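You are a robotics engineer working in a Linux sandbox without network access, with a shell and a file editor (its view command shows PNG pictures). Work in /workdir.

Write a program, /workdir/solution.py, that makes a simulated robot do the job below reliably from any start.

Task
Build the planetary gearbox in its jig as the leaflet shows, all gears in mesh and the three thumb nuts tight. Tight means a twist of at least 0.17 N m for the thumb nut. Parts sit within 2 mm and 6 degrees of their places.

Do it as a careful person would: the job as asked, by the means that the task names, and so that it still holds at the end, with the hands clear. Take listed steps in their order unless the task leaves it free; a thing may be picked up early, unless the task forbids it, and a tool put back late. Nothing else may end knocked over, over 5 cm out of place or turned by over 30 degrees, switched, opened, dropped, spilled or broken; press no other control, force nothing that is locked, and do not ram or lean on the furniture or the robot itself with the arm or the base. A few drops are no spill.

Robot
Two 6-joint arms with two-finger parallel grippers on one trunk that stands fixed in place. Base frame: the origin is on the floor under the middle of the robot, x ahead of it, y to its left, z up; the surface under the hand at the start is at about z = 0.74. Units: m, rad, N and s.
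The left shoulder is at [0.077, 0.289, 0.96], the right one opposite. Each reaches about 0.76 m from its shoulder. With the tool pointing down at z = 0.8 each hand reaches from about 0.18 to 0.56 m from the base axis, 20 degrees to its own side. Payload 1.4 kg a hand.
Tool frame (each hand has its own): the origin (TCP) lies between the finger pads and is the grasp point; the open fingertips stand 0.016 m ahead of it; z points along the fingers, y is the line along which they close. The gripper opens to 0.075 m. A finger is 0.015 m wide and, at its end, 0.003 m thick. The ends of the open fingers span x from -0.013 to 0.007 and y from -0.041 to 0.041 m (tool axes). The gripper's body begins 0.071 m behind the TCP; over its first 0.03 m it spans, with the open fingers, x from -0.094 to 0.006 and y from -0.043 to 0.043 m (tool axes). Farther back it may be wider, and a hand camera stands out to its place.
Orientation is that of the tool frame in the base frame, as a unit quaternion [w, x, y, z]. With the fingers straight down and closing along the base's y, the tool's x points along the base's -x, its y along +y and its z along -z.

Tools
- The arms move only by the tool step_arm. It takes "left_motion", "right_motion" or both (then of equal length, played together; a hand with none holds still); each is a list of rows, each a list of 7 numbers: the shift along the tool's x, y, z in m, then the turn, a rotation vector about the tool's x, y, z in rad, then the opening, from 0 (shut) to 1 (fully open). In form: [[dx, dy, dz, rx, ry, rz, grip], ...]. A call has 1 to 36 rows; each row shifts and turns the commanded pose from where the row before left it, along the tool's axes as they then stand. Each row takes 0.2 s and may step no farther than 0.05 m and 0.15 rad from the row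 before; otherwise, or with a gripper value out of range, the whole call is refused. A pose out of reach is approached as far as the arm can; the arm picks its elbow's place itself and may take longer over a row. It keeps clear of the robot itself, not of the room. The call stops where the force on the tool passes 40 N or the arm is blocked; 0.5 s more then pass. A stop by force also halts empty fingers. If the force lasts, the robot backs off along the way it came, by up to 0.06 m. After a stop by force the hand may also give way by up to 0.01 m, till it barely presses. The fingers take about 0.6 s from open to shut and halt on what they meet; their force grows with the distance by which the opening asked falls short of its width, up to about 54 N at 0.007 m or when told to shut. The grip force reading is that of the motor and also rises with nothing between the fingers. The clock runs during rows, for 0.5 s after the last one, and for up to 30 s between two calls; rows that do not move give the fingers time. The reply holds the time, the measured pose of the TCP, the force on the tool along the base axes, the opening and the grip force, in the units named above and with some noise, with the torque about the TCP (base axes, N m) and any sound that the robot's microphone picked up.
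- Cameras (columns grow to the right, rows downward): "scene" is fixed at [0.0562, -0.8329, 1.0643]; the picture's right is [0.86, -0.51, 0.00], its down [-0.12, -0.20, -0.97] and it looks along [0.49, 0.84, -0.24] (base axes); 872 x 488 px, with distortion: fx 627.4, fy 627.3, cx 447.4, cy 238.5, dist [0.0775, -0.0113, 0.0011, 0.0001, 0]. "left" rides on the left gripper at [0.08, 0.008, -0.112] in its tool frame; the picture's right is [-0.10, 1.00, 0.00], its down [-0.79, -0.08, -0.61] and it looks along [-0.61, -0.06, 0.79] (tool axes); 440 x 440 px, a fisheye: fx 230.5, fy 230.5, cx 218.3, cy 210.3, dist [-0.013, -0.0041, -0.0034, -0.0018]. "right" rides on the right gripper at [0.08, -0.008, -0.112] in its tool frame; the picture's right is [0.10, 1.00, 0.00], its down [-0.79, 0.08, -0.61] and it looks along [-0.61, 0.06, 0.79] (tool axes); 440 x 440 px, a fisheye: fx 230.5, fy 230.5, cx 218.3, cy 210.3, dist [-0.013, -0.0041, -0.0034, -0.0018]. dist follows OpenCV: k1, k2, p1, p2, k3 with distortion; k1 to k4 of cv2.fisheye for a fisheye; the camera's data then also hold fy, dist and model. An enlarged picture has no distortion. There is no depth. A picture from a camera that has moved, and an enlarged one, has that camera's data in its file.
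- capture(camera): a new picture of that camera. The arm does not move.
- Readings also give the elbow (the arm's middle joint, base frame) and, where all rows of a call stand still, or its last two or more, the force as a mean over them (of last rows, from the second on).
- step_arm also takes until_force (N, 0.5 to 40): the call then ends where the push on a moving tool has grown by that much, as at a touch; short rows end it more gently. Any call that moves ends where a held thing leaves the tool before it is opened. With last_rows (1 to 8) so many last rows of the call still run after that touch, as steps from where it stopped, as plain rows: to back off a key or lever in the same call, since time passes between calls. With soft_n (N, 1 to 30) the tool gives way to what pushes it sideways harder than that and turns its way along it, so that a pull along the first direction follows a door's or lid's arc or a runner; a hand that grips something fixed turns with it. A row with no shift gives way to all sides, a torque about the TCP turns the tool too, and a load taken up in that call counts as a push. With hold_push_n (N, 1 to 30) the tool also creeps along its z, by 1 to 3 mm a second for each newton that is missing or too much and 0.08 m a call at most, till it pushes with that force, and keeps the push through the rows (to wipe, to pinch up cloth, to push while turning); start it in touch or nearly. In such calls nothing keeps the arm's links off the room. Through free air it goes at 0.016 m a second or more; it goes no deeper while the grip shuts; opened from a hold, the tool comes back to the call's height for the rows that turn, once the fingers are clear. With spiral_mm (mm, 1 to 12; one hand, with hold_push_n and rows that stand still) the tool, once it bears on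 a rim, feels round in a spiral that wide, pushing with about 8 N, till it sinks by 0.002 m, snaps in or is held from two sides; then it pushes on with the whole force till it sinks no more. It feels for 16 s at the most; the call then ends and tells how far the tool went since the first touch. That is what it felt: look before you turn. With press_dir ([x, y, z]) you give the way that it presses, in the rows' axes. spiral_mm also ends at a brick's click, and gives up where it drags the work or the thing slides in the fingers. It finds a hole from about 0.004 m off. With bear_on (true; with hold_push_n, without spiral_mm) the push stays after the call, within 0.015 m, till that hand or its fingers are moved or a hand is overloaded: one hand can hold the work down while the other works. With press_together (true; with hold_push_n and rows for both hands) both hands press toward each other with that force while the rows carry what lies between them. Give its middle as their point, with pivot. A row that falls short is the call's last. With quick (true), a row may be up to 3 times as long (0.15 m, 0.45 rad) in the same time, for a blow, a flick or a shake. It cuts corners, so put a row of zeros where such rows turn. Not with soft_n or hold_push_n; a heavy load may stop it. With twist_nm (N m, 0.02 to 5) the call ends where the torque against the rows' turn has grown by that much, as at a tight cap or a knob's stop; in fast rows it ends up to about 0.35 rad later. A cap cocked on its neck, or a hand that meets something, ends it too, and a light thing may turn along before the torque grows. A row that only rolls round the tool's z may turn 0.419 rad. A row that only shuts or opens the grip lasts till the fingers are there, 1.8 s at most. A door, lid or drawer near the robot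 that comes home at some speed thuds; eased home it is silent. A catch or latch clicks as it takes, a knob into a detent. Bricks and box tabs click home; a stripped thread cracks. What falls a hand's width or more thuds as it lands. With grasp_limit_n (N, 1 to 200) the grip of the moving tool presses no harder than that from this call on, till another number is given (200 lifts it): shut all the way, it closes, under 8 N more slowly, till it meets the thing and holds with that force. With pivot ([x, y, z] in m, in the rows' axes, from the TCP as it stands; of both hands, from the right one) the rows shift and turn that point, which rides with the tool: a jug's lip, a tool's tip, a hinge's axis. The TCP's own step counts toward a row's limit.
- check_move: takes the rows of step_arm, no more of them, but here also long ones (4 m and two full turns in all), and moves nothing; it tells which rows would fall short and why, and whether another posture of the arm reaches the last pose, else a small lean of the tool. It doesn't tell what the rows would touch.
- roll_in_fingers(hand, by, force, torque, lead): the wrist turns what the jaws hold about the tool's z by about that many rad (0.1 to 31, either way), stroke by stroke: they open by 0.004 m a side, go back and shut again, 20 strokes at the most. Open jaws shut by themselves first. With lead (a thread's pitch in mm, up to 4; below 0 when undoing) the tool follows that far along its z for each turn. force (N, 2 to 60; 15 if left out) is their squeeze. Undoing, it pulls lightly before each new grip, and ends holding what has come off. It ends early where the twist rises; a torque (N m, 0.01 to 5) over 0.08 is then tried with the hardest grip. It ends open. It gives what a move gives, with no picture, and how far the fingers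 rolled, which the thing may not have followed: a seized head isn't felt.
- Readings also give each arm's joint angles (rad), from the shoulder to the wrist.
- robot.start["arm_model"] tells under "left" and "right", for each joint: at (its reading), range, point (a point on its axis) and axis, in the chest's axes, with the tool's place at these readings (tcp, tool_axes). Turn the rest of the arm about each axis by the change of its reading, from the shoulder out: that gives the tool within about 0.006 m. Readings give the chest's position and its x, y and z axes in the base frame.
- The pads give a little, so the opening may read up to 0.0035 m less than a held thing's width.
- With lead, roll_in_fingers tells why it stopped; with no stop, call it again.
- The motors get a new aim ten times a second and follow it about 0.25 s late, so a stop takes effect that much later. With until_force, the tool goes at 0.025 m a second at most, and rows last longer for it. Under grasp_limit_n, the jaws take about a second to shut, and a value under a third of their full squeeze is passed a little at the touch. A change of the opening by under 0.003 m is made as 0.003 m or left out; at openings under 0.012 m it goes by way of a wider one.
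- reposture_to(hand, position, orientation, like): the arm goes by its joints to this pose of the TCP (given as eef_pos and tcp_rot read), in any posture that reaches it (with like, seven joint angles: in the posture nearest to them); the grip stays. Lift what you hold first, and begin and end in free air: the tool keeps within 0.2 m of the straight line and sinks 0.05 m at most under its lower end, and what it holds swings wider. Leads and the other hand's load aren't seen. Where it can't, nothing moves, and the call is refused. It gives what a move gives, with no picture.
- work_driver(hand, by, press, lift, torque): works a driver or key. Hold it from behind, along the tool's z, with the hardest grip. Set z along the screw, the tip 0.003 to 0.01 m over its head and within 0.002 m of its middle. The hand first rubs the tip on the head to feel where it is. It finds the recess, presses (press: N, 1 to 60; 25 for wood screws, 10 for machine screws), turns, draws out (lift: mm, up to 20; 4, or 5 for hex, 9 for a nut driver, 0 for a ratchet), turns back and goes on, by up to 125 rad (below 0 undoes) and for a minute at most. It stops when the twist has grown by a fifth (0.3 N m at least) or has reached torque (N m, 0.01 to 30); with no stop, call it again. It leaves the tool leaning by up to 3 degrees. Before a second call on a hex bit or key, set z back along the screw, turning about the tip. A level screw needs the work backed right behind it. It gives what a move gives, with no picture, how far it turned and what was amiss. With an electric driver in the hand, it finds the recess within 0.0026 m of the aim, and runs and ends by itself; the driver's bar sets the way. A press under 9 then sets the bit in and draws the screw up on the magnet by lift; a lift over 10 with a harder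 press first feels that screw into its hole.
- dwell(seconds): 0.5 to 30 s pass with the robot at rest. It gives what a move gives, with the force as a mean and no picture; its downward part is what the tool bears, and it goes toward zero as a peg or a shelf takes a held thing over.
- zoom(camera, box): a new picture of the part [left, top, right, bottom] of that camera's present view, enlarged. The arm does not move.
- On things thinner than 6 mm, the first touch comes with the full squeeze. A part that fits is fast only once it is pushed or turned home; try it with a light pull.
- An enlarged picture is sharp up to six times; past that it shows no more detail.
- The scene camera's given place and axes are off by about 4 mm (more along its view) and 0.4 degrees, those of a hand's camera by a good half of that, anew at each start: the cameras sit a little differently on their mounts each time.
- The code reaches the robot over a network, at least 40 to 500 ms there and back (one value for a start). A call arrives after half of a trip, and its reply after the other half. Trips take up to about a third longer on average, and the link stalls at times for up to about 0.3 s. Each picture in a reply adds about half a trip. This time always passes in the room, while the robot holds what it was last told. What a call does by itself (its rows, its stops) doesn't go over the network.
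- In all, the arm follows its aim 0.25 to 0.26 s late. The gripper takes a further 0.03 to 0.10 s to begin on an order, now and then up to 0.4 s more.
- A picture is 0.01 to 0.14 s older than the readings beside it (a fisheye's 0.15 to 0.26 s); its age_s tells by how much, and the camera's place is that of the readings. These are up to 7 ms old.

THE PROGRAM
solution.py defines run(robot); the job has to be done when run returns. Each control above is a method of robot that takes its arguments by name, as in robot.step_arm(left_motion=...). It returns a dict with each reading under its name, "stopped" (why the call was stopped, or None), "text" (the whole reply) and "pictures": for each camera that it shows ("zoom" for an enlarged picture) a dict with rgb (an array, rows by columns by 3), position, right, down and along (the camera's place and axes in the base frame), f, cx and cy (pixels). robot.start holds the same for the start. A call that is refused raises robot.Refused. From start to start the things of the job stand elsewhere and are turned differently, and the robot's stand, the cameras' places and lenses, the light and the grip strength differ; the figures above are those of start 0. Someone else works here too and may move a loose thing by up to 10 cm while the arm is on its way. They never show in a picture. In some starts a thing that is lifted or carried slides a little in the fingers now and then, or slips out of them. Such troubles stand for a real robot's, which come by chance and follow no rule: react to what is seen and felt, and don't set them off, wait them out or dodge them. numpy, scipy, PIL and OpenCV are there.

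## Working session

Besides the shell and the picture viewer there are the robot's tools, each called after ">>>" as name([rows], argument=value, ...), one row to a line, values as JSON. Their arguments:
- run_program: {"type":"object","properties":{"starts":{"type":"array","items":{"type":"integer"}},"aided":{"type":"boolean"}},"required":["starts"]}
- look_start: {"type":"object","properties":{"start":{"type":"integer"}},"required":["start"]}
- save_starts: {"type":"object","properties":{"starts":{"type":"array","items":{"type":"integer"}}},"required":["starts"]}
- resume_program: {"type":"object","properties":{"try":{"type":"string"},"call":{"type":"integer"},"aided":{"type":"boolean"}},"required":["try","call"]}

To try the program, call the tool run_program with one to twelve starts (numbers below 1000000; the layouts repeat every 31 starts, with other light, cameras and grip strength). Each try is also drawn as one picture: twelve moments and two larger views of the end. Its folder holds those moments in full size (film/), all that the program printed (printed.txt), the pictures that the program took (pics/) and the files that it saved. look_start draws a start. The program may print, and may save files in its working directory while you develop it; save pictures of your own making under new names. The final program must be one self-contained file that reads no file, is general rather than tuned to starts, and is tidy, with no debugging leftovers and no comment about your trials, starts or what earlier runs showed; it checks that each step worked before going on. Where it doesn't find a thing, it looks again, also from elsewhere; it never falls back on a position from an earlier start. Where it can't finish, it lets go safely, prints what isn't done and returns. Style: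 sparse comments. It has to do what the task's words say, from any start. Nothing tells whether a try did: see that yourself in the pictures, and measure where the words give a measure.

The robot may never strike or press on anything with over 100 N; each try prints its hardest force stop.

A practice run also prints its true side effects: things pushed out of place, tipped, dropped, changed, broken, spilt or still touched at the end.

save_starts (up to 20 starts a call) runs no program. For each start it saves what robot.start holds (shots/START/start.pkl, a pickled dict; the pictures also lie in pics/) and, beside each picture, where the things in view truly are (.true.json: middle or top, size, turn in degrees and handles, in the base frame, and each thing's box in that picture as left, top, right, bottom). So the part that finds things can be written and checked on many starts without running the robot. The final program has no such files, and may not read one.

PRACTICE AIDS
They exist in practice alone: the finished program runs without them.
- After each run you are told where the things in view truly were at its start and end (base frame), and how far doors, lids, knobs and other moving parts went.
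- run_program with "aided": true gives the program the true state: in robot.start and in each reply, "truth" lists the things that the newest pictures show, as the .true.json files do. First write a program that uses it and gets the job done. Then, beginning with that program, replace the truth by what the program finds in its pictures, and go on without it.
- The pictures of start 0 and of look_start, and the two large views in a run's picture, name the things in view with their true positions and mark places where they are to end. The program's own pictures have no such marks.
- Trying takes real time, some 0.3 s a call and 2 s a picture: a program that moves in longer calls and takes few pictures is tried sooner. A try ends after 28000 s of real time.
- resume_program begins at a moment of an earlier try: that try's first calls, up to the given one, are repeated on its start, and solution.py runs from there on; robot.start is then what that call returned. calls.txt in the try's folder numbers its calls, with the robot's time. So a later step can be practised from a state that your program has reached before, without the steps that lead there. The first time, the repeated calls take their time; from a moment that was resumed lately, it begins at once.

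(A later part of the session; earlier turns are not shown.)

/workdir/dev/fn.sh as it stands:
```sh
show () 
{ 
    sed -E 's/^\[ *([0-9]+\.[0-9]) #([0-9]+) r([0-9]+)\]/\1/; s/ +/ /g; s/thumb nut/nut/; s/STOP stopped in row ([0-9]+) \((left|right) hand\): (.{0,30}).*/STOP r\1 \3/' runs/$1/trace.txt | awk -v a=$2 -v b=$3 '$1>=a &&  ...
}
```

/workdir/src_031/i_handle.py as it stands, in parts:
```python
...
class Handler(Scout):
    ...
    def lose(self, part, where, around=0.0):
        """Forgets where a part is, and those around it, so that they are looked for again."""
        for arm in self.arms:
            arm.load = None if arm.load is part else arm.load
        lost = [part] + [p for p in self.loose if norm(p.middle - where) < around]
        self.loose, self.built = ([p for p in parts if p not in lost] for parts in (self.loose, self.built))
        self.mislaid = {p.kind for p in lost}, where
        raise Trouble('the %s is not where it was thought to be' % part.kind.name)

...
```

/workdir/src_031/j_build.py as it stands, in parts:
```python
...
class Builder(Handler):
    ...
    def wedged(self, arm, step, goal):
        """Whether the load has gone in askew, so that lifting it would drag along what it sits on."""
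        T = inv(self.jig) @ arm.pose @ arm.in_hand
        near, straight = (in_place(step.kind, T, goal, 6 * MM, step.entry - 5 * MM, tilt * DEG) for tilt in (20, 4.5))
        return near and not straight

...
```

```bash
cd /workdir; diff -rq src src_031; python dev/near.py 031; for d in runs/031_*; do echo "${d#runs/031_start}: $(grep -o -E "TROUBLE.*|OFF COURSE|WEDGED|CROSS NOT CLEAR|NO JIG|MISPLACED|NOT TIGHT|CRASH|left the tool" $d/trace.txt | sed -E 's/is not where it was thought to be/lost/; s/TROUBLE (the|a) //' | sort | uniq -c | awk '{$1=$1; printf "%s; ", $0}')"; done
```

```text
031/222 
031/223 
031/225 276 s4 BASE3(approach); 533 s11 mid6(goal)
031/226 199 s1 BASE6(lower); 1540 s16 crank(NUT)
031/230 
031/232 315 s3 BASE4(approach); 359 s4 out5(approach); 629 s6 out5(on); 657 s6 out5(on); 742 s6 planet(on); 1006 s11 BASE3(approach); 1010 s11 out5(lower)
031/237 
031/239 607 s7 planet(goal)
031/243 701 s9 mid8(approach)
031/245 294 s4 out6(approach); 295 s4 BASE4(approach); 352 s4 out7(approach); 373 s4 out7(approach); 380 s4 BASE3(WIGGLE); 381 s4 out10(WIGGLE); 382 s4 out6(lower); 387 s4 out10(WIGGLE)
031/246 
031/247 1651 s17 BASE4(OFF)
222: 2 OFF COURSE; 1 bearing cannot be put in as it is held; 1 planet cannot be put in as it is held; 
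223: 1 OFF COURSE; 1 bearing cannot be put in as it is held; 1 left arm was stopped on its way; 1 left the tool; 1 output carrier lost; 1 planet cannot be put in as it is held; 1 planet lost; 1 ring lost; 
225: 2 OFF COURSE; 1 middle sun lost; 
226: 4 OFF COURSE; 1 left the tool; 1 planet lost; 1 right arm was stopped on its way; 1 thumb nut lost; 
230: 2 OFF COURSE; 1 middle carrier cannot be put in as it is held; 1 ring cannot be put in as it is held; 1 ring lost; 
232: 3 OFF COURSE; 2 output carrier lost; 1 planet lost; 1 ring cannot be put in as it is held; 
237: 1 planet cannot be put in as it is held; 1 ring cannot be put in as it is held; 
239: 1 crank lost; 1 left the tool; 3 planet cannot be put in as it is held; 1 planet lost; 1 ring cannot be put in as it is held; 4 ring lost; 
243: 1 OFF COURSE; 
245: 1 MISPLACED; 4 OFF COURSE; 1 planet does not go in; 
246: 1 OFF COURSE; 1 crank cannot be put in as it is held; 
247: 1 MISPLACED; 2 OFF COURSE; 1 WEDGED; 
```

```bash
cd /workdir; for d in runs/031_*; do echo "${d#runs/031_start} $(tail -1 $d/trace.txt | cut -c1-60) $(stat -c %y $d/trace.txt | cut -c12-19)"; done; . dev/fn.sh; show 031_start247 1620 1720 "jig v"; grep -E "TRUE (output b|hand crank)" runs/031_start247/trace.txt | awk '$1 ~ /^\[16|^\[17/' | cut -c1-110
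```

```text
222 [2205.8 #1341 r6989] END cpu 206.82 17:58:52
223 [1989.1 #1243 r6368] END cpu 203.91 17:48:32
225 [1682.3 #1222 r5256] END cpu 209.34 17:31:02
226 [1922.4 #1352 r6395] END cpu 217.61 17:49:31
230 [2129.1 #1327 r6664] END cpu 210.33 17:54:00
232 [2602.9 #1503 r8817] END cpu 234.45 18:29:55
237 [1930.3 #1413 r5702] END cpu 291.40 17:38:28
239 [2272.4 #1338 r6704] END cpu 244.39 17:54:08
243 [2229.2 #1295 r7494] END cpu 211.07 18:08:18
245 [1793.3 #1312 r6206] END cpu 218.04 17:46:50
246 [2001.2 #1270 r6182] END cpu 204.24 17:45:25
247 [1718.8 #1226 r6387] END cpu 201.09 17:49:24
1620.2 orbit -2 got -2 [-0.5 0.1 -0.7] F [3.4 -1.7 3.6] twist 0.376 w 23.7 drift [0.0 0.0 0.0 0.0 0.0 0.0 0.0 0.0 0.0]
1621.2 orbit -2 got -2 [-0.4 -0.2 -1.1] F [-3.9 -2.2 1.5] twist 0.235 w 23.7
1622.1 orbit -2 got -3 [-0.2 0.9 -0.8] F [3.1 -0.7 3.2] twist 0.319 w 23.7
1622.9 orbit -2 got -2 [0.2 1.1 -0.6] F [3.7 -0.1 3.3] twist 0.336 w 23.7
1623.7 orbit -2 got -2 [0.5 1.2 -0.9] F [2.6 1.0 3.6] twist 0.211 w 23.5
1624.5 orbit -2 got -2 [0.7 1.4 -1.0] F [1.7 -0.9 3.8] twist 0.214 w 23.2
1625.5 orbit -2 got -2 [1.0 1.2 -1.2] F [-4.7 -2.6 -0.2] twist 0.342 w 23.2
1626.3 orbit -2 got -2 [1.0 1.8 -0.6] F [3.3 -0.2 3.6] twist 0.452 w 23.0
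1626.3 TIGHT
1628.5 CHECKPOINT 16 1145
1628.5 === STEP 17 crank
1628.5 PICK crank right lean 35 in part 35 tilt 0 w 12.50 slack 1.04
1632.2 identify v511 crank OK edge 0.71 col 0.93 n 398 tilt 0 [3.2 -109.8 -13.4] low 752.6
1636.9 lower [-0.1 0.7 16.2 0.1 0.2 0.1] -> [-0.0 0.4 -0.2 0.1 0.2 0.1] F [-0.4 0.7 1.6]
1637.9 picked width 11.3 [0.4 0.7 -1.3 0.1 0.4 -0.1] [-1.9 0.7 1.2]
1637.9 goal [0.0 0.0 46.5 78.0] drop 0.00 lean 35 slack 0.64
1641.8 held v515 crank edge 0.66 width 11.5 change [-0.9 -0.4 1.4 -0.6 -0.1 -0.7]
1641.8 goal [0.0 0.0 46.5 78.4] drop 0.00 lean 35 slack 0.65
1648.1 approach [0.3 0.0 1.0 0.2 0.1 -0.1] calls 5
1651.0 lower [0.3 0.0 11.6 0.2 0.1 -0.1] -> [3.8 1.3 1.2 0.8 -1.0 -0.1] F [-0.3 0.3 5.9]
1651.0 held v520 crank edge 0.64 width 11.3 change [1.5 -0.3 -6.4 -0.1 11.4 -0.5]
1651.0 OFF COURSE [0.4 -0.9 5.8 -4.4 9.0 0.4]
1651.0 TRUE gearbox spider [-5.2 7.0 51.0] yaw 30 tilt 4
1651.0 TRUE nut [-24.3 40.9 61.2] yaw 156 tilt 4
1654.0 TRUE gearbox spider [-1.2 9.1 44.1] yaw 30 tilt 0
1654.0 TRUE nut [-20.3 43.0 54.2] yaw 156 tilt 0
1654.0 held v524 crank edge 0.65 width 11.3 change [-1.1 -0.3 4.1 -2.3 -6.1 -1.1]
1654.0 goal [0.0 0.0 46.5 78.4] drop 0.00 lean 40 slack 0.86
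1657.8 held v529 crank edge 0.68 width 11.3 change [-0.1 -0.1 0.2 -0.1 -0.1 -0.1]
1657.8 goal [0.0 0.0 46.5 81.4] drop 0.00 lean 40 slack 0.86
1664.8 approach [2.1 0.8 3.8 0.2 -0.4 0.2] calls 6
1667.6 lower [2.1 0.8 14.4 0.2 -0.4 0.2] -> [3.1 1.5 3.6 0.3 -1.0 0.2] F [-2.2 -1.9 8.7]
1671.5 WIGGLE 2.50 [0.9 1.1 -0.4 0.5 -1.0 0.6] F [-3.3 -1.7 0.4]
1674.1 lower [0.9 1.1 3.2 0.5 -1.0 0.6] -> [2.1 1.7 1.0 0.3 -0.6 0.5] F [-0.2 0.1 2.3]
1674.1 held v534 crank edge 0.66 width 11.3 change [0.8 -0.2 -4.9 1.1 8.5 -0.2]
1674.1 OFF COURSE [0.1 -0.2 5.2 -4.5 6.4 -0.4]
1674.1 WEDGED
1674.1 release tilt 8 lean 41
1677.8 identify v537 crank OK edge 0.68 col 0.93 n 339 tilt 6 [2.8 14.5 60.8] low 825.7
1683.0 identify v541 crank OK edge 0.70 col 0.90 n 357 tilt 7 [2.9 14.5 60.5] low 824.7
1683.0 MISPLACED crank [-0.9 -0.2 5.4 -5.1 4.9 -0.5]
1683.0 PICK crank right lean 37 in part 42 tilt 7 w 12.50 slack 0.64
1688.4 identify v543 crank OK edge 0.66 col 0.91 n 383 tilt 7 [3.4 10.9 60.5] low 824.8
1694.1 lower [0.4 0.1 18.2 -0.0 0.1 -0.0] -> [0.3 -0.1 -0.7 0.1 0.1 -0.0] F [-0.6 -0.1 1.6]
1695.1 picked width 11.3 [0.3 0.2 -1.6 0.1 0.1 -0.0] [-2.9 -1.1 0.2]
1695.1 goal [0.0 0.0 46.5 81.4] drop 0.00 lean 42 slack 0.90
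1698.2 held v547 crank edge 0.70 width 11.3 change [-0.7 -0.1 0.6 -0.3 -0.7 0.0]
1698.2 goal [0.0 0.0 46.5 81.3] drop 0.00 lean 41 slack 0.87
1702.7 approach [0.2 0.3 2.5 0.2 0.1 0.0] calls 3
1703.9 lower [0.2 0.3 13.1 0.2 0.1 0.0] -> [-0.2 0.2 0.3 -0.1 0.4 -0.1] F [0.2 0.2 1.4]
1703.9 held v552 crank edge 0.65 width 11.3 change [0.1 -0.0 -0.3 0.1 -0.1 -0.0]
1703.9 on course [-0.7 -0.1 0.5 -0.2 0.5 -0.4]
1706.0 lower [-0.3 0.1 0.4 -0.2 0.5 -0.4] -> [-0.3 0.4 0.1 -0.2 0.3 -0.4] F [0.5 -0.5 2.0]
1706.0 release tilt 0 lean 41
1708.5 identify v555 crank OK edge 0.72 col 0.80 n 338 tilt 1 [1.8 14.0 56.7] low 823.0
1708.5 PLACED crank [0.0 -0.2 -0.4 -1.1 -0.9 0.0]
1708.5 CHECKPOINT 17 1224
1718.8 END cpu 201.09
[1637.9 #1151 r6081]     TRUE hand crank [7.6 11.5 81.8] yaw 80 tilt 1
[1651.0 #1167 r6156]     TRUE output bearing [4.8 -2.7 8.0] yaw 144 tilt 4
[1651.0 #1167 r6156]     TRUE hand crank [3.9 8.0 77.0] yaw 81 tilt 7
[1654.0 #1168 r6159]     TRUE output bearing [5.8 -1.7 -0.0] yaw 144 tilt 0
[1654.0 #1172 r6165]     TRUE hand crank [8.9 8.0 81.8] yaw 78 tilt 1
[1674.1 #1193 r6293]     TRUE hand crank [9.0 8.7 67.2] yaw 82 tilt 7
[1695.1 #1208 r6332]     TRUE hand crank [7.9 9.7 83.8] yaw 82 tilt 0
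[1706.0 #1221 r6375]     TRUE hand crank [6.8 9.9 62.9] yaw 81 tilt 1
```

```bash
cd /workdir; sed -i 's/step.entry - 5 \* MM, tilt \* DEG/step.entry - 2.5 * MM, tilt * DEG/' src/j_build.py; . dev/fn.sh; show 031_start232 140 262 "jig v|held v|approach|SURVEY|lacking|goal" | head -50; echo; show 031_start232 590 790 "jig v|approach|SURVEY|lacking|goal" | head -70
```

```text
142.3 identify v46 bearing OK edge 0.58 col 0.90 n 775 tilt 0 [-89.8 137.1 -21.5] low 752.4
147.5 lower [-0.1 -0.7 17.5 -0.3 -0.2 0.1] -> [-0.5 -1.0 0.1 -0.2 -0.1 -0.0] F [1.6 1.2 1.9]
149.0 picked width 25.9 [0.9 -0.8 -0.7 -0.2 -0.1 0.1] [-0.8 0.0 0.2]
163.9 lower [0.3 -0.2 3.0 -0.1 -0.0 -0.1] -> [0.7 0.2 0.6 -0.2 0.0 -0.1] F [-0.2 -0.7 0.4]
163.9 on course [0.2 -0.1 0.5 -0.0 -0.0 0.9]
167.6 lower [0.2 -0.1 0.5 -0.0 -0.0 0.9] -> [0.6 -0.1 0.4 0.0 -0.2 -0.2] F [-3.4 1.5 -0.1]
167.6 release tilt 0 lean 35
170.8 identify v57 bearing OK edge 0.57 col 0.95 n 672 tilt 0 [0.2 -0.2 -2.1] low 772.5
170.8 PLACED bearing [0.3 -0.3 -0.3 0.1 0.2 4.7]
170.8 CHECKPOINT 0 98
170.8 === STEP 1 output carrier
170.8 TROUBLE the output carrier is not where it was thought to be
179.7 identify v59 output carrier OK edge 0.40 col 0.74 n 299 tilt 5 [130.3 -63.4 -10.0] low 743.3
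179.7 scan v60 [129.7 -40.9 -18.9]
179.7 TROUBLE the output carrier is not where it was thought to be
184.8 identify v61 output carrier OK edge 0.52 col 0.87 n 330 tilt 2 [121.4 -56.6 -5.3] low 748.1
184.8 scan v62 [130.3 -63.3 -18.9]
184.8 PICK output carrier right lean 58 in part 56 tilt 2 w 6.00 slack 0.20
194.6 identify v63 output carrier OK edge 0.69 col 0.93 n 409 tilt 0 [113.6 -48.7 0.8] low 754.3
194.6 NOT PICKED width 35.9 [1.6 -4.0 22.6 0.3 -1.6 1.4] [-4.6 -1.5 1.2]
194.6 PICK output carrier right lean 56 in part 56 tilt 0 w 5.00 slack 0.36
199.2 identify v64 output carrier OK edge 0.64 col 0.89 n 428 tilt 0 [113.7 -48.7 2.1] low 755.7
205.2 lower [-0.3 0.4 21.5 -0.0 -0.0 -0.3] -> [1.4 0.0 0.9 -0.1 0.2 0.2] F [1.9 0.4 1.5]
206.6 picked width 3.5 [1.3 -0.1 -0.8 0.0 -0.2 0.3] [-6.0 -1.6 0.2]
222.9 STOP r3 the force on the tool changed 
222.9 lower [0.7 0.1 13.0 0.3 -0.2 -0.1] -> [1.8 1.0 9.4 0.3 -0.6 -0.2] F [-0.1 -0.2 -1.0]
227.0 WIGGLE 1.50 [-0.9 1.9 -2.5 0.7 -0.6 -0.0] F [-2.7 -3.2 0.9]
228.3 lower [-0.9 1.9 6.9 0.7 -0.6 -0.0] -> [1.7 1.5 -0.2 0.3 -0.3 -0.2] F [-4.0 -2.6 1.4]
228.3 on course [1.2 0.2 -0.1 -0.5 3.2 -3.0]
232.0 lower [2.4 0.6 5.5 -0.4 3.2 -3.0] -> [-0.4 -0.4 -2.7 0.1 0.0 -0.3] F [2.4 2.2 -0.6]
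232.0 release tilt 0 lean 59
234.9 identify v75 output carrier OK edge 0.67 col 0.94 n 346 tilt 1 [-0.5 0.2 9.4] low 761.0
239.8 FREE FINGERS 5.51 12.40 75.00
244.6 identify v79 output carrier OK edge 0.69 col 0.91 n 335 tilt 0 [-0.5 0.5 7.4] low 760.1
244.6 PLACED output carrier [-0.6 0.3 0.3 0.2 0.1 -0.6]
244.6 CHECKPOINT 1 140
244.6 === STEP 2 middle sun
244.6 PICK middle sun right lean 36 in part 35 tilt 1 w 26.50 slack 1.01
252.6 identify v81 middle sun OK edge 0.67 col 0.83 n 785 tilt 0 [-11.4 -98.7 -14.6] low 754.1
258.8 lower [0.0 0.7 18.3 0.2 -0.2 0.1] -> [0.7 1.0 -1.0 0.2 -0.1 0.1] F [0.6 -1.1 0.6]
260.2 picked width 25.4 [1.7 1.0 -1.0 0.2 -0.0 0.0] [-3.8 -2.5 1.7]

598.1 orbit -15 got -14 [0.3 0.7 -0.6] F [-3.0 1.0 0.1] twist 0.038 w 4.1
600.5 PICK ring left lean 35 in part 35 tilt 0 w 10.20 slack 0.73
603.9 identify v164 ring OK edge 0.63 col 0.87 n 950 tilt 1 [37.6 339.8 -13.8] low 754.1
610.2 lower [0.9 -0.7 16.9 -0.2 -0.0 -0.1] -> [-1.3 -0.6 -1.5 -0.4 0.2 -0.2] F [1.6 0.2 1.0]
612.6 picked width 8.9 [1.0 0.7 0.3 -0.1 -0.3 0.0] [4.4 -1.2 1.6]
618.2 held v168 ring edge 0.69 width 8.9 change [1.5 0.4 -1.6 -2.8 0.1 -4.2]
629.6 lower [-0.3 -0.4 12.2 0.1 -0.0 -0.2] -> [0.5 0.2 0.0 0.2 -0.1 -0.2] F [0.5 1.2 0.4]
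629.6 held v173 ring edge 0.67 width 8.9 change [0.1 -0.1 -0.3 -0.0 -0.0 -0.0]
629.6 on course [-0.5 0.0 0.5 0.2 -0.1 -0.2]
635.1 STOP r9 the force on the tool changed 
635.1 lower [-0.4 0.1 42.0 0.2 -0.1 -0.2] -> [0.0 0.2 12.4 0.1 -0.0 -0.2] F [-3.6 -0.1 -0.7]
639.2 WIGGLE 1.50 [0.1 0.8 -1.4 -0.4 -0.2 0.4] F [-0.4 0.4 5.9]
640.8 STOP r2 the force on the tool changed 
640.8 lower [0.1 0.8 11.0 -0.4 -0.2 0.4] -> [-0.4 -0.2 11.6 -0.5 -0.1 0.1] F [-2.5 0.5 1.8]
643.5 held v177 ring edge 0.67 width 8.9 change [-1.5 0.4 -0.0 -0.8 -2.7 1.0]
657.3 lower [1.3 -0.3 12.9 -0.1 -0.2 -0.1] -> [0.4 0.4 -0.7 -0.2 0.2 -0.1] F [-0.3 -0.5 0.1]
657.3 held v182 ring edge 0.67 width 8.9 change [0.1 -0.1 -0.2 0.2 0.3 0.2]
657.3 on course [-0.4 0.3 0.0 0.2 0.3 -0.3]
663.0 STOP r9 the force on the tool changed 
663.0 lower [-0.2 0.5 41.6 0.2 0.3 -0.3] -> [-0.1 -0.6 11.6 -0.2 0.2 -0.2] F [-4.8 2.7 0.0]
667.1 WIGGLE 2.00 [-0.3 -0.5 -1.5 -0.7 0.0 -0.1] F [-0.8 0.0 5.2]
668.6 STOP r2 the force on the tool changed 
668.6 lower [-0.3 -0.5 10.1 -0.7 0.0 -0.1] -> [-0.4 -0.8 10.6 -0.8 0.2 -0.0] F [-3.1 0.4 0.3]
671.5 held v186 ring edge 0.67 width 8.9 change [-1.4 0.7 -0.3 -1.6 -2.3 0.9]
671.5 TROUBLE the ring cannot be put in as it is held
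671.5 SET DOWN ring
678.0 held v188 ring edge 0.69 width 8.9 change [0.4 -0.2 -0.5 0.1 0.0 -0.1]
684.1 held v189 ring edge 0.73 width 8.9 change [0.1 -0.0 0.1 0.1 -0.0 -0.1]
688.1 lower [0.4 -1.5 16.9 0.0 -0.4 -0.4] -> [2.8 0.0 0.5 -0.1 -0.8 -0.0] F [-2.2 0.2 2.1]
688.1 release tilt 3 lean 30
690.7 identify v190 ring OK edge 0.62 col 0.84 n 525 tilt 0 [-86.7 249.6 -15.0] low 753.2
695.3 mesh error -10.41
709.3 orbit -10 got -10 [2.1 -0.1 1.3] F [-5.7 2.0 -0.7] twist 0.058 w 4.3
714.0 mesh error -1.95
714.0 PICK ring left lean 42 in part 42 tilt 0 w 10.20 slack 0.82
720.0 identify v197 ring OK edge 0.65 col 0.89 n 932 tilt 0 [59.0 152.2 -15.2] low 753.6
726.4 lower [1.3 0.1 18.4 -0.1 -0.5 -0.2] -> [1.1 -0.2 -0.9 0.0 -0.1 -0.2] F [-4.2 0.5 -0.3]
727.9 picked width 9.2 [2.3 -0.4 -0.5 -0.2 -0.5 -0.2] [-0.5 0.0 0.4]
732.4 held v201 ring edge 0.61 width 8.9 change [1.3 2.0 -0.3 -1.9 0.4 -1.5]
742.9 lower [0.5 0.1 11.8 0.2 -0.2 -0.2] -> [0.1 -1.2 0.3 0.1 0.1 -0.3] F [-3.3 2.5 0.9]
742.9 held v206 ring edge 0.63 width 8.9 change [0.4 0.0 -0.7 -0.5 0.1 -0.2]
742.9 on course [-0.5 0.4 0.5 0.4 -0.1 0.2]
749.6 lower [-0.4 0.1 43.3 0.4 -0.1 0.2] -> [0.8 0.4 0.2 0.3 -0.0 0.0] F [-1.2 0.3 1.1]
749.6 release tilt 0 lean 43
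752.3 identify v209 ring OK edge 0.62 col 0.63 n 319 tilt 0 [0.7 -0.4 9.1] low 776.8
752.3 PLACED ring [0.3 -0.1 -0.3 -0.0 0.4 0.0]
752.3 CHECKPOINT 6 440
752.3 === STEP 7 middle carrier
752.3 PICK middle carrier right lean 43 in part 42 tilt 1 w 47.60 slack 1.06
763.7 identify v211 middle carrier OK edge 0.61 col 0.76 n 471 tilt 1 [-15.9 -194.1 -8.2] low 761.8
770.1 lower [-0.1 -0.3 17.2 0.1 -0.2 0.1] -> [0.4 0.3 -0.1 0.1 -0.1 0.2] F [-0.4 -0.3 1.3]
771.6 picked width 45.9 [0.2 -0.3 -0.0 -0.1 -0.2 -0.1] [-1.3 -0.4 1.2]
777.3 held v215 middle carrier edge 0.46 width 45.9 change [-0.2 -0.4 0.4 0.4 0.3 0.7]
789.8 STOP r1 the force on the tool changed 
789.8 lower [0.3 0.2 5.3 0.1 -0.5 0.1] -> [2.2 3.0 4.3 0.6 -1.2 0.4] F [1.0 -0.1 3.3]
```

```bash
cd /workdir; sed -E 's/^\[ *([0-9]+\.[0-9]) #([0-9]+) r([0-9]+)\]/\1/; s/ +/ /g' runs/031_start232/trace.txt | awk '$1>425 && $1<601' | grep -E "mesh|orbit|review|STEP|TRUE (out|mid|plan)" | cut -c1-210 | head -60; echo; grep -c "mesh error" runs/03*/trace.txt | tr '\n' ' ' | sed 's/runs\///g; s/\/trace.txt//g'
```

```text
427.4 === STEP 6 ring
435.1 review v142 output c [0.2 0.4 2.0 -71.9] middle s [-0.6 0.0 7.3 -19.5] planet [-24.0 3.4 7.2 -72.1] planet [18.3 15.9 7.2 -17.7] planet [8.8 -22.5 7.2 -72.6]
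435.1 mesh error 13.47
447.1 TRUE output carrier [2.5 3.8 0.2] yaw -155 tilt 0
447.1 TRUE middle sun gear [0.4 8.7 23.2] yaw -95 tilt 1
447.1 TRUE planet gear [10.8 -12.1 13.1] yaw -167 tilt 0
455.1 review v145 output c [0.7 0.2 2.0 -66.2] middle s [0.4 0.3 7.3 -6.6] planet [-23.6 2.7 7.3 -77.5] planet [16.8 17.4 7.3 -20.6] planet [10.3 -21.6 7.3 -77.9]
455.1 mesh error 11.01
468.4 TRUE output carrier [1.2 2.4 0.8] yaw -153 tilt 4
468.4 TRUE planet gear [10.5 -13.5 13.7] yaw -173 tilt 4
468.4 TRUE planet gear [12.8 28.6 11.8] yaw 127 tilt 4
468.4 TRUE planet gear [-23.8 9.0 14.9] yaw -113 tilt 4
470.9 TRUE output carrier [1.2 2.4 -0.2] yaw -154 tilt 0
470.9 TRUE planet gear [9.5 -14.5 12.7] yaw -173 tilt 0
470.9 TRUE planet gear [12.9 27.6 12.8] yaw 127 tilt 0
470.9 TRUE planet gear [-24.9 9.0 12.9] yaw -114 tilt 0
476.3 review v148 output c [0.8 0.2 2.0 -64.7] middle s [0.3 0.3 7.3 2.7] planet [-23.6 2.2 7.3 -84.6] planet [16.8 17.4 7.3 -29.8] planet [11.0 -21.3 7.3 -83.9]
476.3 mesh error 9.58
488.4 TRUE middle sun gear [-0.6 9.6 20.4] yaw -86 tilt 0
488.4 TRUE planet gear [-24.7 10.1 12.5] yaw -114 tilt 1
491.2 TRUE middle sun gear [0.3 10.6 22.4] yaw -77 tilt 0
498.9 review v151 output c [0.7 0.4 2.0 -62.3] middle s [0.4 0.6 7.3 12.0] planet [-23.7 1.3 7.3 -87.3] planet [16.8 17.4 7.3 -39.2] planet [11.7 -20.7 7.3 -89.0]
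498.9 mesh error 11.17
507.8 TRUE planet gear [11.3 28.6 12.0] yaw 121 tilt 0
511.1 TRUE planet gear [13.0 -11.3 12.0] yaw -178 tilt 0
511.1 TRUE planet gear [10.2 30.6 12.0] yaw 123 tilt 0
518.3 review v154 output c [0.8 0.4 2.0 -58.1] middle s [0.5 0.6 7.3 20.2] planet [-23.6 -0.5 7.3 -87.5] planet [15.3 18.9 7.3 -37.4] planet [13.4 -20.0 7.3 -89.2]
518.3 mesh error -10.03
530.1 TRUE middle sun gear [0.3 9.3 20.8] yaw -69 tilt 0
535.7 orbit -10 got -9 [1.0 -0.2 -0.3] F [1.7 -0.3 1.4] twist 0.018 w 4.3
540.4 review v157 output c [0.8 -0.1 2.0 -58.6] middle s [0.4 -0.0 7.3 14.1] planet [-23.6 -0.5 7.3 -89.5] planet [15.3 18.9 7.3 -31.3] planet [12.8 -20.5 7.3 -88.5]
540.4 mesh error 12.85
550.2 TRUE planet gear [-24.8 5.9 13.4] yaw -118 tilt 0
560.4 review v160 output c [0.6 -0.4 2.0 -58.0] middle s [0.3 -0.3 7.3 23.8] planet [-23.8 -1.3 7.3 -91.9] planet [11.3 21.1 7.3 -31.3] planet [13.0 -20.6 7.3 -93.0]
560.4 mesh error -12.43
577.9 orbit -12 got -12 [2.9 -0.1 0.5] F [-3.8 3.0 0.7] twist 0.025 w 4.3
583.0 review v163 output c [0.4 -0.5 2.0 -60.0] middle s [0.2 -0.3 7.3 11.4] planet [-24.0 -0.1 7.3 -90.5] planet [12.1 20.6 7.3 -28.7] planet [12.2 -21.3 7.3 -88.8]
583.0 mesh error -14.55
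595.1 TRUE planet gear [10.4 -12.6 12.9] yaw -171 tilt 0
595.1 TRUE planet gear [12.5 29.5 12.9] yaw 128 tilt 0
595.1 TRUE planet gear [-25.1 9.7 12.9] yaw -113 tilt 0
598.1 orbit -15 got -14 [0.3 0.7 -0.6] F [-3.0 1.0 0.1] twist 0.038 w 4.1

030_start177:0 030_start183:5 030_start184:6 030_start187:2 030_start189:2 030_start192:8 030_start197:11 030_start205:6 030_start209:4 030_start212:11 030_start213:6 030_start216:5 031_start222:6 031_start223:6 031_start225:3 031_start226:6 031_start230:4 031_start232:11 031_start237:3 031_start239:10 031_start243:11 031_start245:5 031_start246:8 031_start247:3 
```

```bash
cd /workdir; cat > /tmp/t.py <<'EOF'
import re,glob
import numpy as np
moves=[]; outs=[]; ns=[]
for f in sorted(glob.glob('runs/029*/trace.txt')+glob.glob('runs/03*/trace.txt')):
    seq=[]; st=None; pend=None
    for l in open(f):
        m=re.search(r'=== STEP (\d+)',l)
        if m: st=int(m[1]); pend=None; seq=[]
        if st not in (6,12): continue
        m=re.search(r'mesh error (\S+)',l)
        if m: seq.append(float(m[1]))
        if 'PICK ring' in l and seq:
            for a,b in zip(seq,seq[1:]):
                if abs(a)>6: moves.append((st,a,b))
            pend=seq[-1]; ns.append((st,len(seq))); seq=[]; oc=False
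        if ' on course' in l: oc=True; continue
        if pend is not None and oc and ' lower' in l:
            z=float(l.split('-> [')[1].split()[2]); outs.append((abs(pend),z,st)); pend=None
for st in (6,12):
    print(st,'looks',np.bincount([n for s,n in ns if s==st]))
    r=[((a-b+15)%30-15)/a if abs((a-b+15)%30-15)<15 else 0 for s,a,b in moves if s==st]; print(' gain',np.round(np.sort(r),1))
outs.sort(); print(' '.join('%.0f:%s'%(e,'ok' if z<3 else 'X%d'%z) for e,z,s in outs))
EOF
python /tmp/t.py
```

```text
6 looks [ 0 25  7  4  2  9  0  2  5]
 gain [-1.4 -1.2 -1.2 -1.2 -1.2 -1.1 -1.1 -0.9 -0.9 -0.9 -0.8 -0.7 -0.7 -0.7
 -0.7 -0.6 -0.6 -0.5 -0.5 -0.5 -0.5 -0.4 -0.4 -0.4 -0.4 -0.4 -0.4 -0.4
 -0.3 -0.3 -0.3 -0.3 -0.3 -0.3 -0.3 -0.2 -0.2 -0.2 -0.2 -0.2 -0.2 -0.2
 -0.2 -0.1 -0.1 -0.1 -0.1 -0.1 -0.1 -0.1 -0.1 -0.   0.  -0.  -0.   0.
  0.  -0.  -0.   0.   0.   0.   0.   0.   0.   0.1  0.1  0.1  0.1  0.1
  0.1  0.1  0.1  0.2  0.2  0.2  0.2  0.2  0.2  0.3  0.3  0.4  0.4  0.4
  0.4  0.4  0.4  0.4  0.5  0.5  0.6  0.6  0.7  0.7  0.7  0.8  0.8  0.9
  0.9  0.9  0.9  0.9  0.9  1.1]
12 looks [ 0 24  5  4  1  3  0  2]
 gain [-2.1 -1.6 -1.3 -1.2 -1.2 -1.2 -1.1 -1.1 -1.  -0.8 -0.7 -0.5 -0.5 -0.3
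 -0.3 -0.2 -0.2 -0.1 -0.1 -0.1 -0.  -0.   0.1  0.1  0.1  0.2  0.3  0.4
  0.5  0.7  0.9  0.9  0.9  1.1  1.4  1.8]
0:ok 0:ok 1:ok 1:ok 1:ok 1:ok 1:ok 1:ok 1:ok 1:ok 1:ok 1:ok 1:ok 1:X10 1:X10 1:X16 1:X18 1:X19 1:X23 2:ok 2:ok 2:ok 2:ok 2:ok 2:ok 2:ok 2:ok 2:ok 2:ok 2:ok 2:ok 2:ok 2:ok 2:ok 2:ok 3:ok 3:ok 3:ok 3:ok 4:ok 4:ok 4:ok 4:ok 4:ok 4:ok 4:ok 4:ok 4:X6 5:ok 5:ok 5:ok 5:ok 5:ok 5:ok 5:ok 5:ok 6:X14 6:ok 6:ok 6:ok 6:ok 6:ok 6:ok 6:ok 6:ok 6:ok 6:ok 7:ok 7:ok 7:ok 8:ok 8:ok 8:ok 13:ok 15:X12
```

```bash
cd /workdir; . dev/fn.sh; show 031_start245 283 420 "jig v|SURVEY|lacking|STOP" | head -64
```

```text
286.4 held v124 planet edge 0.36 width 25.6 change [-0.4 -0.0 0.5 -0.0 -0.1 0.0]
286.4 goal [22.5 -9.0 7.2 -68.3] drop 4.04 lean 28 slack 0.81
294.1 approach [0.2 0.7 1.4 -0.1 0.2 0.2] calls 6
296.3 lower [0.2 0.6 10.3 -0.1 0.2 0.2] -> [3.3 2.2 3.5 0.5 -1.1 0.1] F [0.8 0.6 9.7]
300.1 WIGGLE 3.00 [1.4 5.3 -1.2 1.4 -0.9 0.6] F [-2.9 -0.4 2.0]
302.6 lower [1.4 5.3 2.3 1.4 -0.9 0.6] -> [1.7 4.5 1.4 1.4 -0.7 0.3] F [0.9 1.7 7.6]
302.6 NOT CREDIBLE 0.40 n 301
302.6 held v128 planet edge 0.20 width 25.6 change [0.0 0.0 0.0 0.0 0.0 0.0]
302.6 on course [1.7 5.6 2.7 1.4 -0.7 0.2]
307.0 lower [1.5 5.1 2.6 1.4 -0.7 0.2] -> [1.9 5.1 1.5 1.4 -0.6 0.2] F [-3.0 -0.4 7.5]
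307.0 release tilt 1 lean 29
309.4 identify v131 planet OK edge 0.70 col 0.89 n 458 tilt 0 [23.4 -2.5 13.4] low 785.7
314.0 identify v135 planet OK edge 0.72 col 0.89 n 597 tilt 0 [23.2 -3.4 14.0] low 785.5
314.0 MISPLACED planet [1.2 6.6 -0.4 -0.0 0.2 2.4]
314.0 PICK planet right lean 28 in part 28 tilt 1 w 26.50 slack 0.82
321.9 identify v137 planet OK edge 0.67 col 0.83 n 850 tilt 0 [-93.0 162.4 -18.5] low 754.0
326.6 lower [-1.1 0.7 18.6 0.1 0.2 0.4] -> [-2.1 0.3 -1.6 0.2 0.1 0.3] F [2.0 2.5 -0.3]
328.7 picked width 25.2 [0.5 1.1 0.8 0.2 -0.3 -0.1] [1.4 1.2 2.5]
328.7 goal [-3.2 23.7 7.2 -38.3] drop 1.23 lean 29 slack 0.72
336.7 held v141 planet edge 0.59 width 25.2 change [-0.5 0.5 1.5 -0.3 0.0 -0.6]
336.7 goal [24.0 -1.9 7.2 -63.4] drop 3.87 lean 28 slack 0.74
342.4 held v146 planet edge 0.59 width 25.2 change [0.3 -0.0 -0.5 0.0 -0.0 0.0]
342.4 goal [24.0 -2.0 7.2 -93.8] drop 0.00 lean 28 slack 0.76
347.7 held v151 planet edge 0.63 width 25.2 change [-0.0 0.0 0.0 -0.1 -0.0 0.0]
347.7 goal [24.0 -2.0 7.2 -93.4] drop 3.50 lean 29 slack 0.76
352.2 approach [-0.1 0.2 1.9 0.0 0.0 -0.1] calls 3
354.6 lower [-0.1 0.2 11.4 0.0 0.0 -0.1] -> [6.0 1.6 6.9 0.3 -1.5 -0.1] F [-2.4 -0.8 0.3]
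358.4 WIGGLE 2.50 [4.2 2.9 -0.6 0.6 -1.6 0.2] F [1.8 0.7 2.1]
359.6 lower [4.2 2.9 6.2 0.6 -1.6 0.2] -> [6.3 2.6 6.6 0.8 -1.7 0.2] F [2.0 0.2 2.2]
359.6 held v156 planet edge 0.59 width 25.2 change [1.4 -0.1 -0.5 0.2 8.9 -0.4]
359.6 OFF COURSE [5.0 3.5 6.2 -1.3 7.0 0.5]
362.4 held v160 planet edge 0.63 width 25.2 change [0.0 0.0 -0.0 -0.0 -0.1 0.0]
362.4 goal [24.3 -0.9 7.2 -91.8] drop 3.01 lean 37 slack 1.06
367.0 held v165 planet edge 0.64 width 25.2 change [0.0 -0.0 -0.0 0.0 0.1 -0.0]
367.0 goal [24.3 -0.8 7.2 -91.3] drop 4.19 lean 37 slack 1.06
373.9 approach [0.2 0.7 1.9 0.0 -0.1 0.2] calls 6
375.5 lower [0.2 0.7 10.8 0.0 -0.1 0.2] -> [4.8 1.7 6.3 0.3 -1.2 0.0] F [-1.0 -0.8 -0.7]
379.3 WIGGLE 3.50 [1.4 1.0 -0.5 0.7 -1.0 0.3] F [-2.6 -2.1 1.6]
382.0 lower [1.4 1.0 5.8 0.7 -1.0 0.3] -> [6.6 2.8 3.8 0.8 -1.7 0.2] F [-2.0 -1.1 6.2]
385.8 WIGGLE 3.50 [3.5 1.9 1.1 1.0 -1.5 0.6] F [-1.8 -2.6 1.8]
388.2 lower [3.5 1.9 4.9 1.0 -1.5 0.6] -> [6.7 3.3 3.3 0.7 -1.9 0.1] F [-1.4 -1.0 6.5]
388.2 held v170 planet edge 0.53 width 25.2 change [1.4 -0.4 -1.5 0.8 12.0 -3.0]
388.2 OFF COURSE [6.0 3.5 5.5 -4.4 9.2 2.0]
391.4 TROUBLE the planet does not go in
391.4 SET DOWN planet
393.6 held v171 planet edge 0.60 width 25.2 change [0.3 0.0 -0.5 -0.1 -0.6 -0.0]
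401.6 held v172 planet edge 0.60 width 25.2 change [0.0 0.0 -0.0 -0.0 -0.1 0.0]
404.3 lower [-0.8 -0.5 16.0 0.2 0.4 0.2] -> [-0.4 0.5 1.0 0.2 0.4 0.2] F [-1.0 -0.2 3.4]
404.3 release tilt 8 lean 41
406.7 identify v173 planet OK edge 0.68 col 0.85 n 673 tilt 1 [-101.2 112.0 -15.0] low 753.6
406.7 PICK planet right lean 21 in part 21 tilt 1 w 26.50 slack 0.42
414.0 identify v174 planet OK edge 0.76 col 0.30 n 770 tilt 1 [-98.5 112.0 -13.5] low 755.2
417.7 lower [-0.1 -0.3 17.9 -0.1 -0.2 -0.0] -> [-1.0 -0.5 0.5 -0.2 -0.2 -0.0] F [-3.2 -3.8 0.0]
418.8 picked width 25.6 [-0.5 -0.7 0.5 -0.2 -0.4 0.1] [-1.5 -0.5 1.9]
418.8 goal [-10.8 21.5 7.2 -61.3] drop 0.00 lean 22 slack 0.34
```

```bash
cd /workdir; . dev/fn.sh; show 031_start245 420 560 "jig v|SURVEY|lacking|STOP|held|approach|lower|WIGG" | head -40; echo; for d in runs/02[79]_* runs/03*; do grep -H MISPLACED $d/trace.txt; done | sed -E 's/runs\///; s/_start/\//; s/\/trace.txt:\[ */ /; s/ #[^]]*\]//' | cut -c1-100
```

```text
426.4 goal [-11.8 20.9 7.2 -54.4] drop 0.00 lean 21 slack 0.20
432.4 on course [-0.5 0.2 1.2 0.3 -0.0 -0.0]
435.1 release tilt 0 lean 21
437.5 identify v186 planet OK edge 0.77 col 0.45 n 750 tilt 0 [-11.7 21.0 14.3] low 788.3
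437.5 PLACED planet [0.1 0.1 1.1 0.1 -0.1 -0.0]
437.5 CHECKPOINT 4 352
437.5 === STEP 5 planet
437.5 PICK planet right lean 35 in part 35 tilt 0 w 26.50 slack 0.97
445.7 identify v188 planet OK edge 0.74 col 0.88 n 276 tilt 0 [19.9 0.6 10.2] low 784.1
445.7 NOT PICKED width 56.5 [2.2 -1.9 26.7 -0.2 0.6 -12.2] [-0.7 -0.2 1.1]
445.7 PICK planet right lean 28 in part 28 tilt 0 w 26.50 slack 0.67
448.9 identify v189 planet OK edge 0.66 col 0.84 n 339 tilt 0 [19.2 3.3 10.4] low 784.3
453.9 picked width 25.6 [0.6 0.0 -0.6 0.2 -0.1 -0.0] [0.6 0.7 3.5]
453.9 goal [24.0 -0.2 7.2 -24.4] drop 0.00 lean 28 slack 0.73
457.8 goal [23.9 -0.3 7.2 -24.8] drop 0.00 lean 28 slack 0.78
464.7 on course [0.2 -1.2 1.6 0.1 -0.3 -0.1]
468.3 release tilt 0 lean 28
470.7 identify v201 planet OK edge 0.65 col 0.91 n 520 tilt 0 [24.4 0.1 13.2] low 785.3
470.7 PLACED planet [0.9 0.6 -0.4 0.1 0.0 -0.0]
470.7 CHECKPOINT 5 379
470.7 === STEP 6 ring
474.9 mesh error -7.15
485.2 orbit -7 got -6 [1.1 0.9 -0.7] F [2.4 0.7 0.1] twist 0.012 w 4.1
489.3 mesh error -8.70
500.4 orbit -9 got -8 [0.9 0.1 0.1] F [0.4 1.0 0.3] twist 0.018 w 4.1
504.4 mesh error -5.35
504.4 PICK ring left lean 32 in part 35 tilt 13 w 10.20 slack 0.81
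513.0 identify v212 ring OK edge 0.55 col 0.89 n 951 tilt 13 [97.7 361.9 -16.2] low 742.6
519.2 picked width 9.9 [-0.0 -0.6 -0.6 -0.2 0.1 0.1] [0.7 0.0 1.5]
519.2 goal [0.0 0.0 0.0 -120.0] drop 0.00 lean 35 slack 0.47
524.1 goal [0.0 0.0 0.0 -120.0] drop 0.00 lean 34 slack 0.38
533.6 on course [-0.6 -0.0 -0.4 -0.2 -0.3 0.2]
537.5 release tilt 0 lean 34
539.9 identify v224 ring OK edge 0.56 col 0.73 n 557 tilt 0 [0.1 -0.3 9.2] low 779.7
539.9 PLACED ring [-0.2 -0.0 -0.3 0.1 0.2 0.4]
539.9 CHECKPOINT 6 432
539.9 === STEP 7 middle carrier
539.9 PICK middle carrier right lean 21 in part 21 tilt 0 w 47.60 slack 1.05
549.2 identify v226 middle carrier OK edge 0.63 col 0.73 n 483 tilt 1 [-20.0 -194.1 -11.4] low 762.0
555.1 picked width 46.1 [0.1 -0.2 -0.5 0.3 -0.1 0.0] [0.1 0.1 0.5]

029/184 1246.1 MISPLACED ring [-2.4 22.8 1.7 -6.2 -4.7 -0.3]
029/184 2322.8 MISPLACED ring [5.9 -6.0 9.8 -21.4 -3.6 -1.9]
029/184 2369.7 MISPLACED ring [4.7 3.1 8.1 -21.3 -4.0 -1.8]
029/184 2417.7 MISPLACED ring [1.5 0.3 8.2 -21.5 -2.5 -1.6]
029/184 2480.3 MISPLACED ring [8.3 7.9 3.0 -11.8 -4.7 1.9]
029/184 2531.2 MISPLACED ring [0.7 2.8 8.0 -21.1 -1.9 -0.4]
030/177 386.6 MISPLACED planet [-1.1 -0.5 -5.0 0.4 -5.0 -0.2]
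030/177 554.9 MISPLACED planet [1.6 -1.0 2.9 -51.0 10.1 2.5]
030/177 869.1 MISPLACED planet [15.2 0.0 -6.3 0.1 0.0 -8.7]
031/245 314.0 MISPLACED planet [1.2 6.6 -0.4 -0.0 0.2 2.4]
031/247 1683.0 MISPLACED crank [-0.9 -0.2 5.4 -5.1 4.9 -0.5]
```

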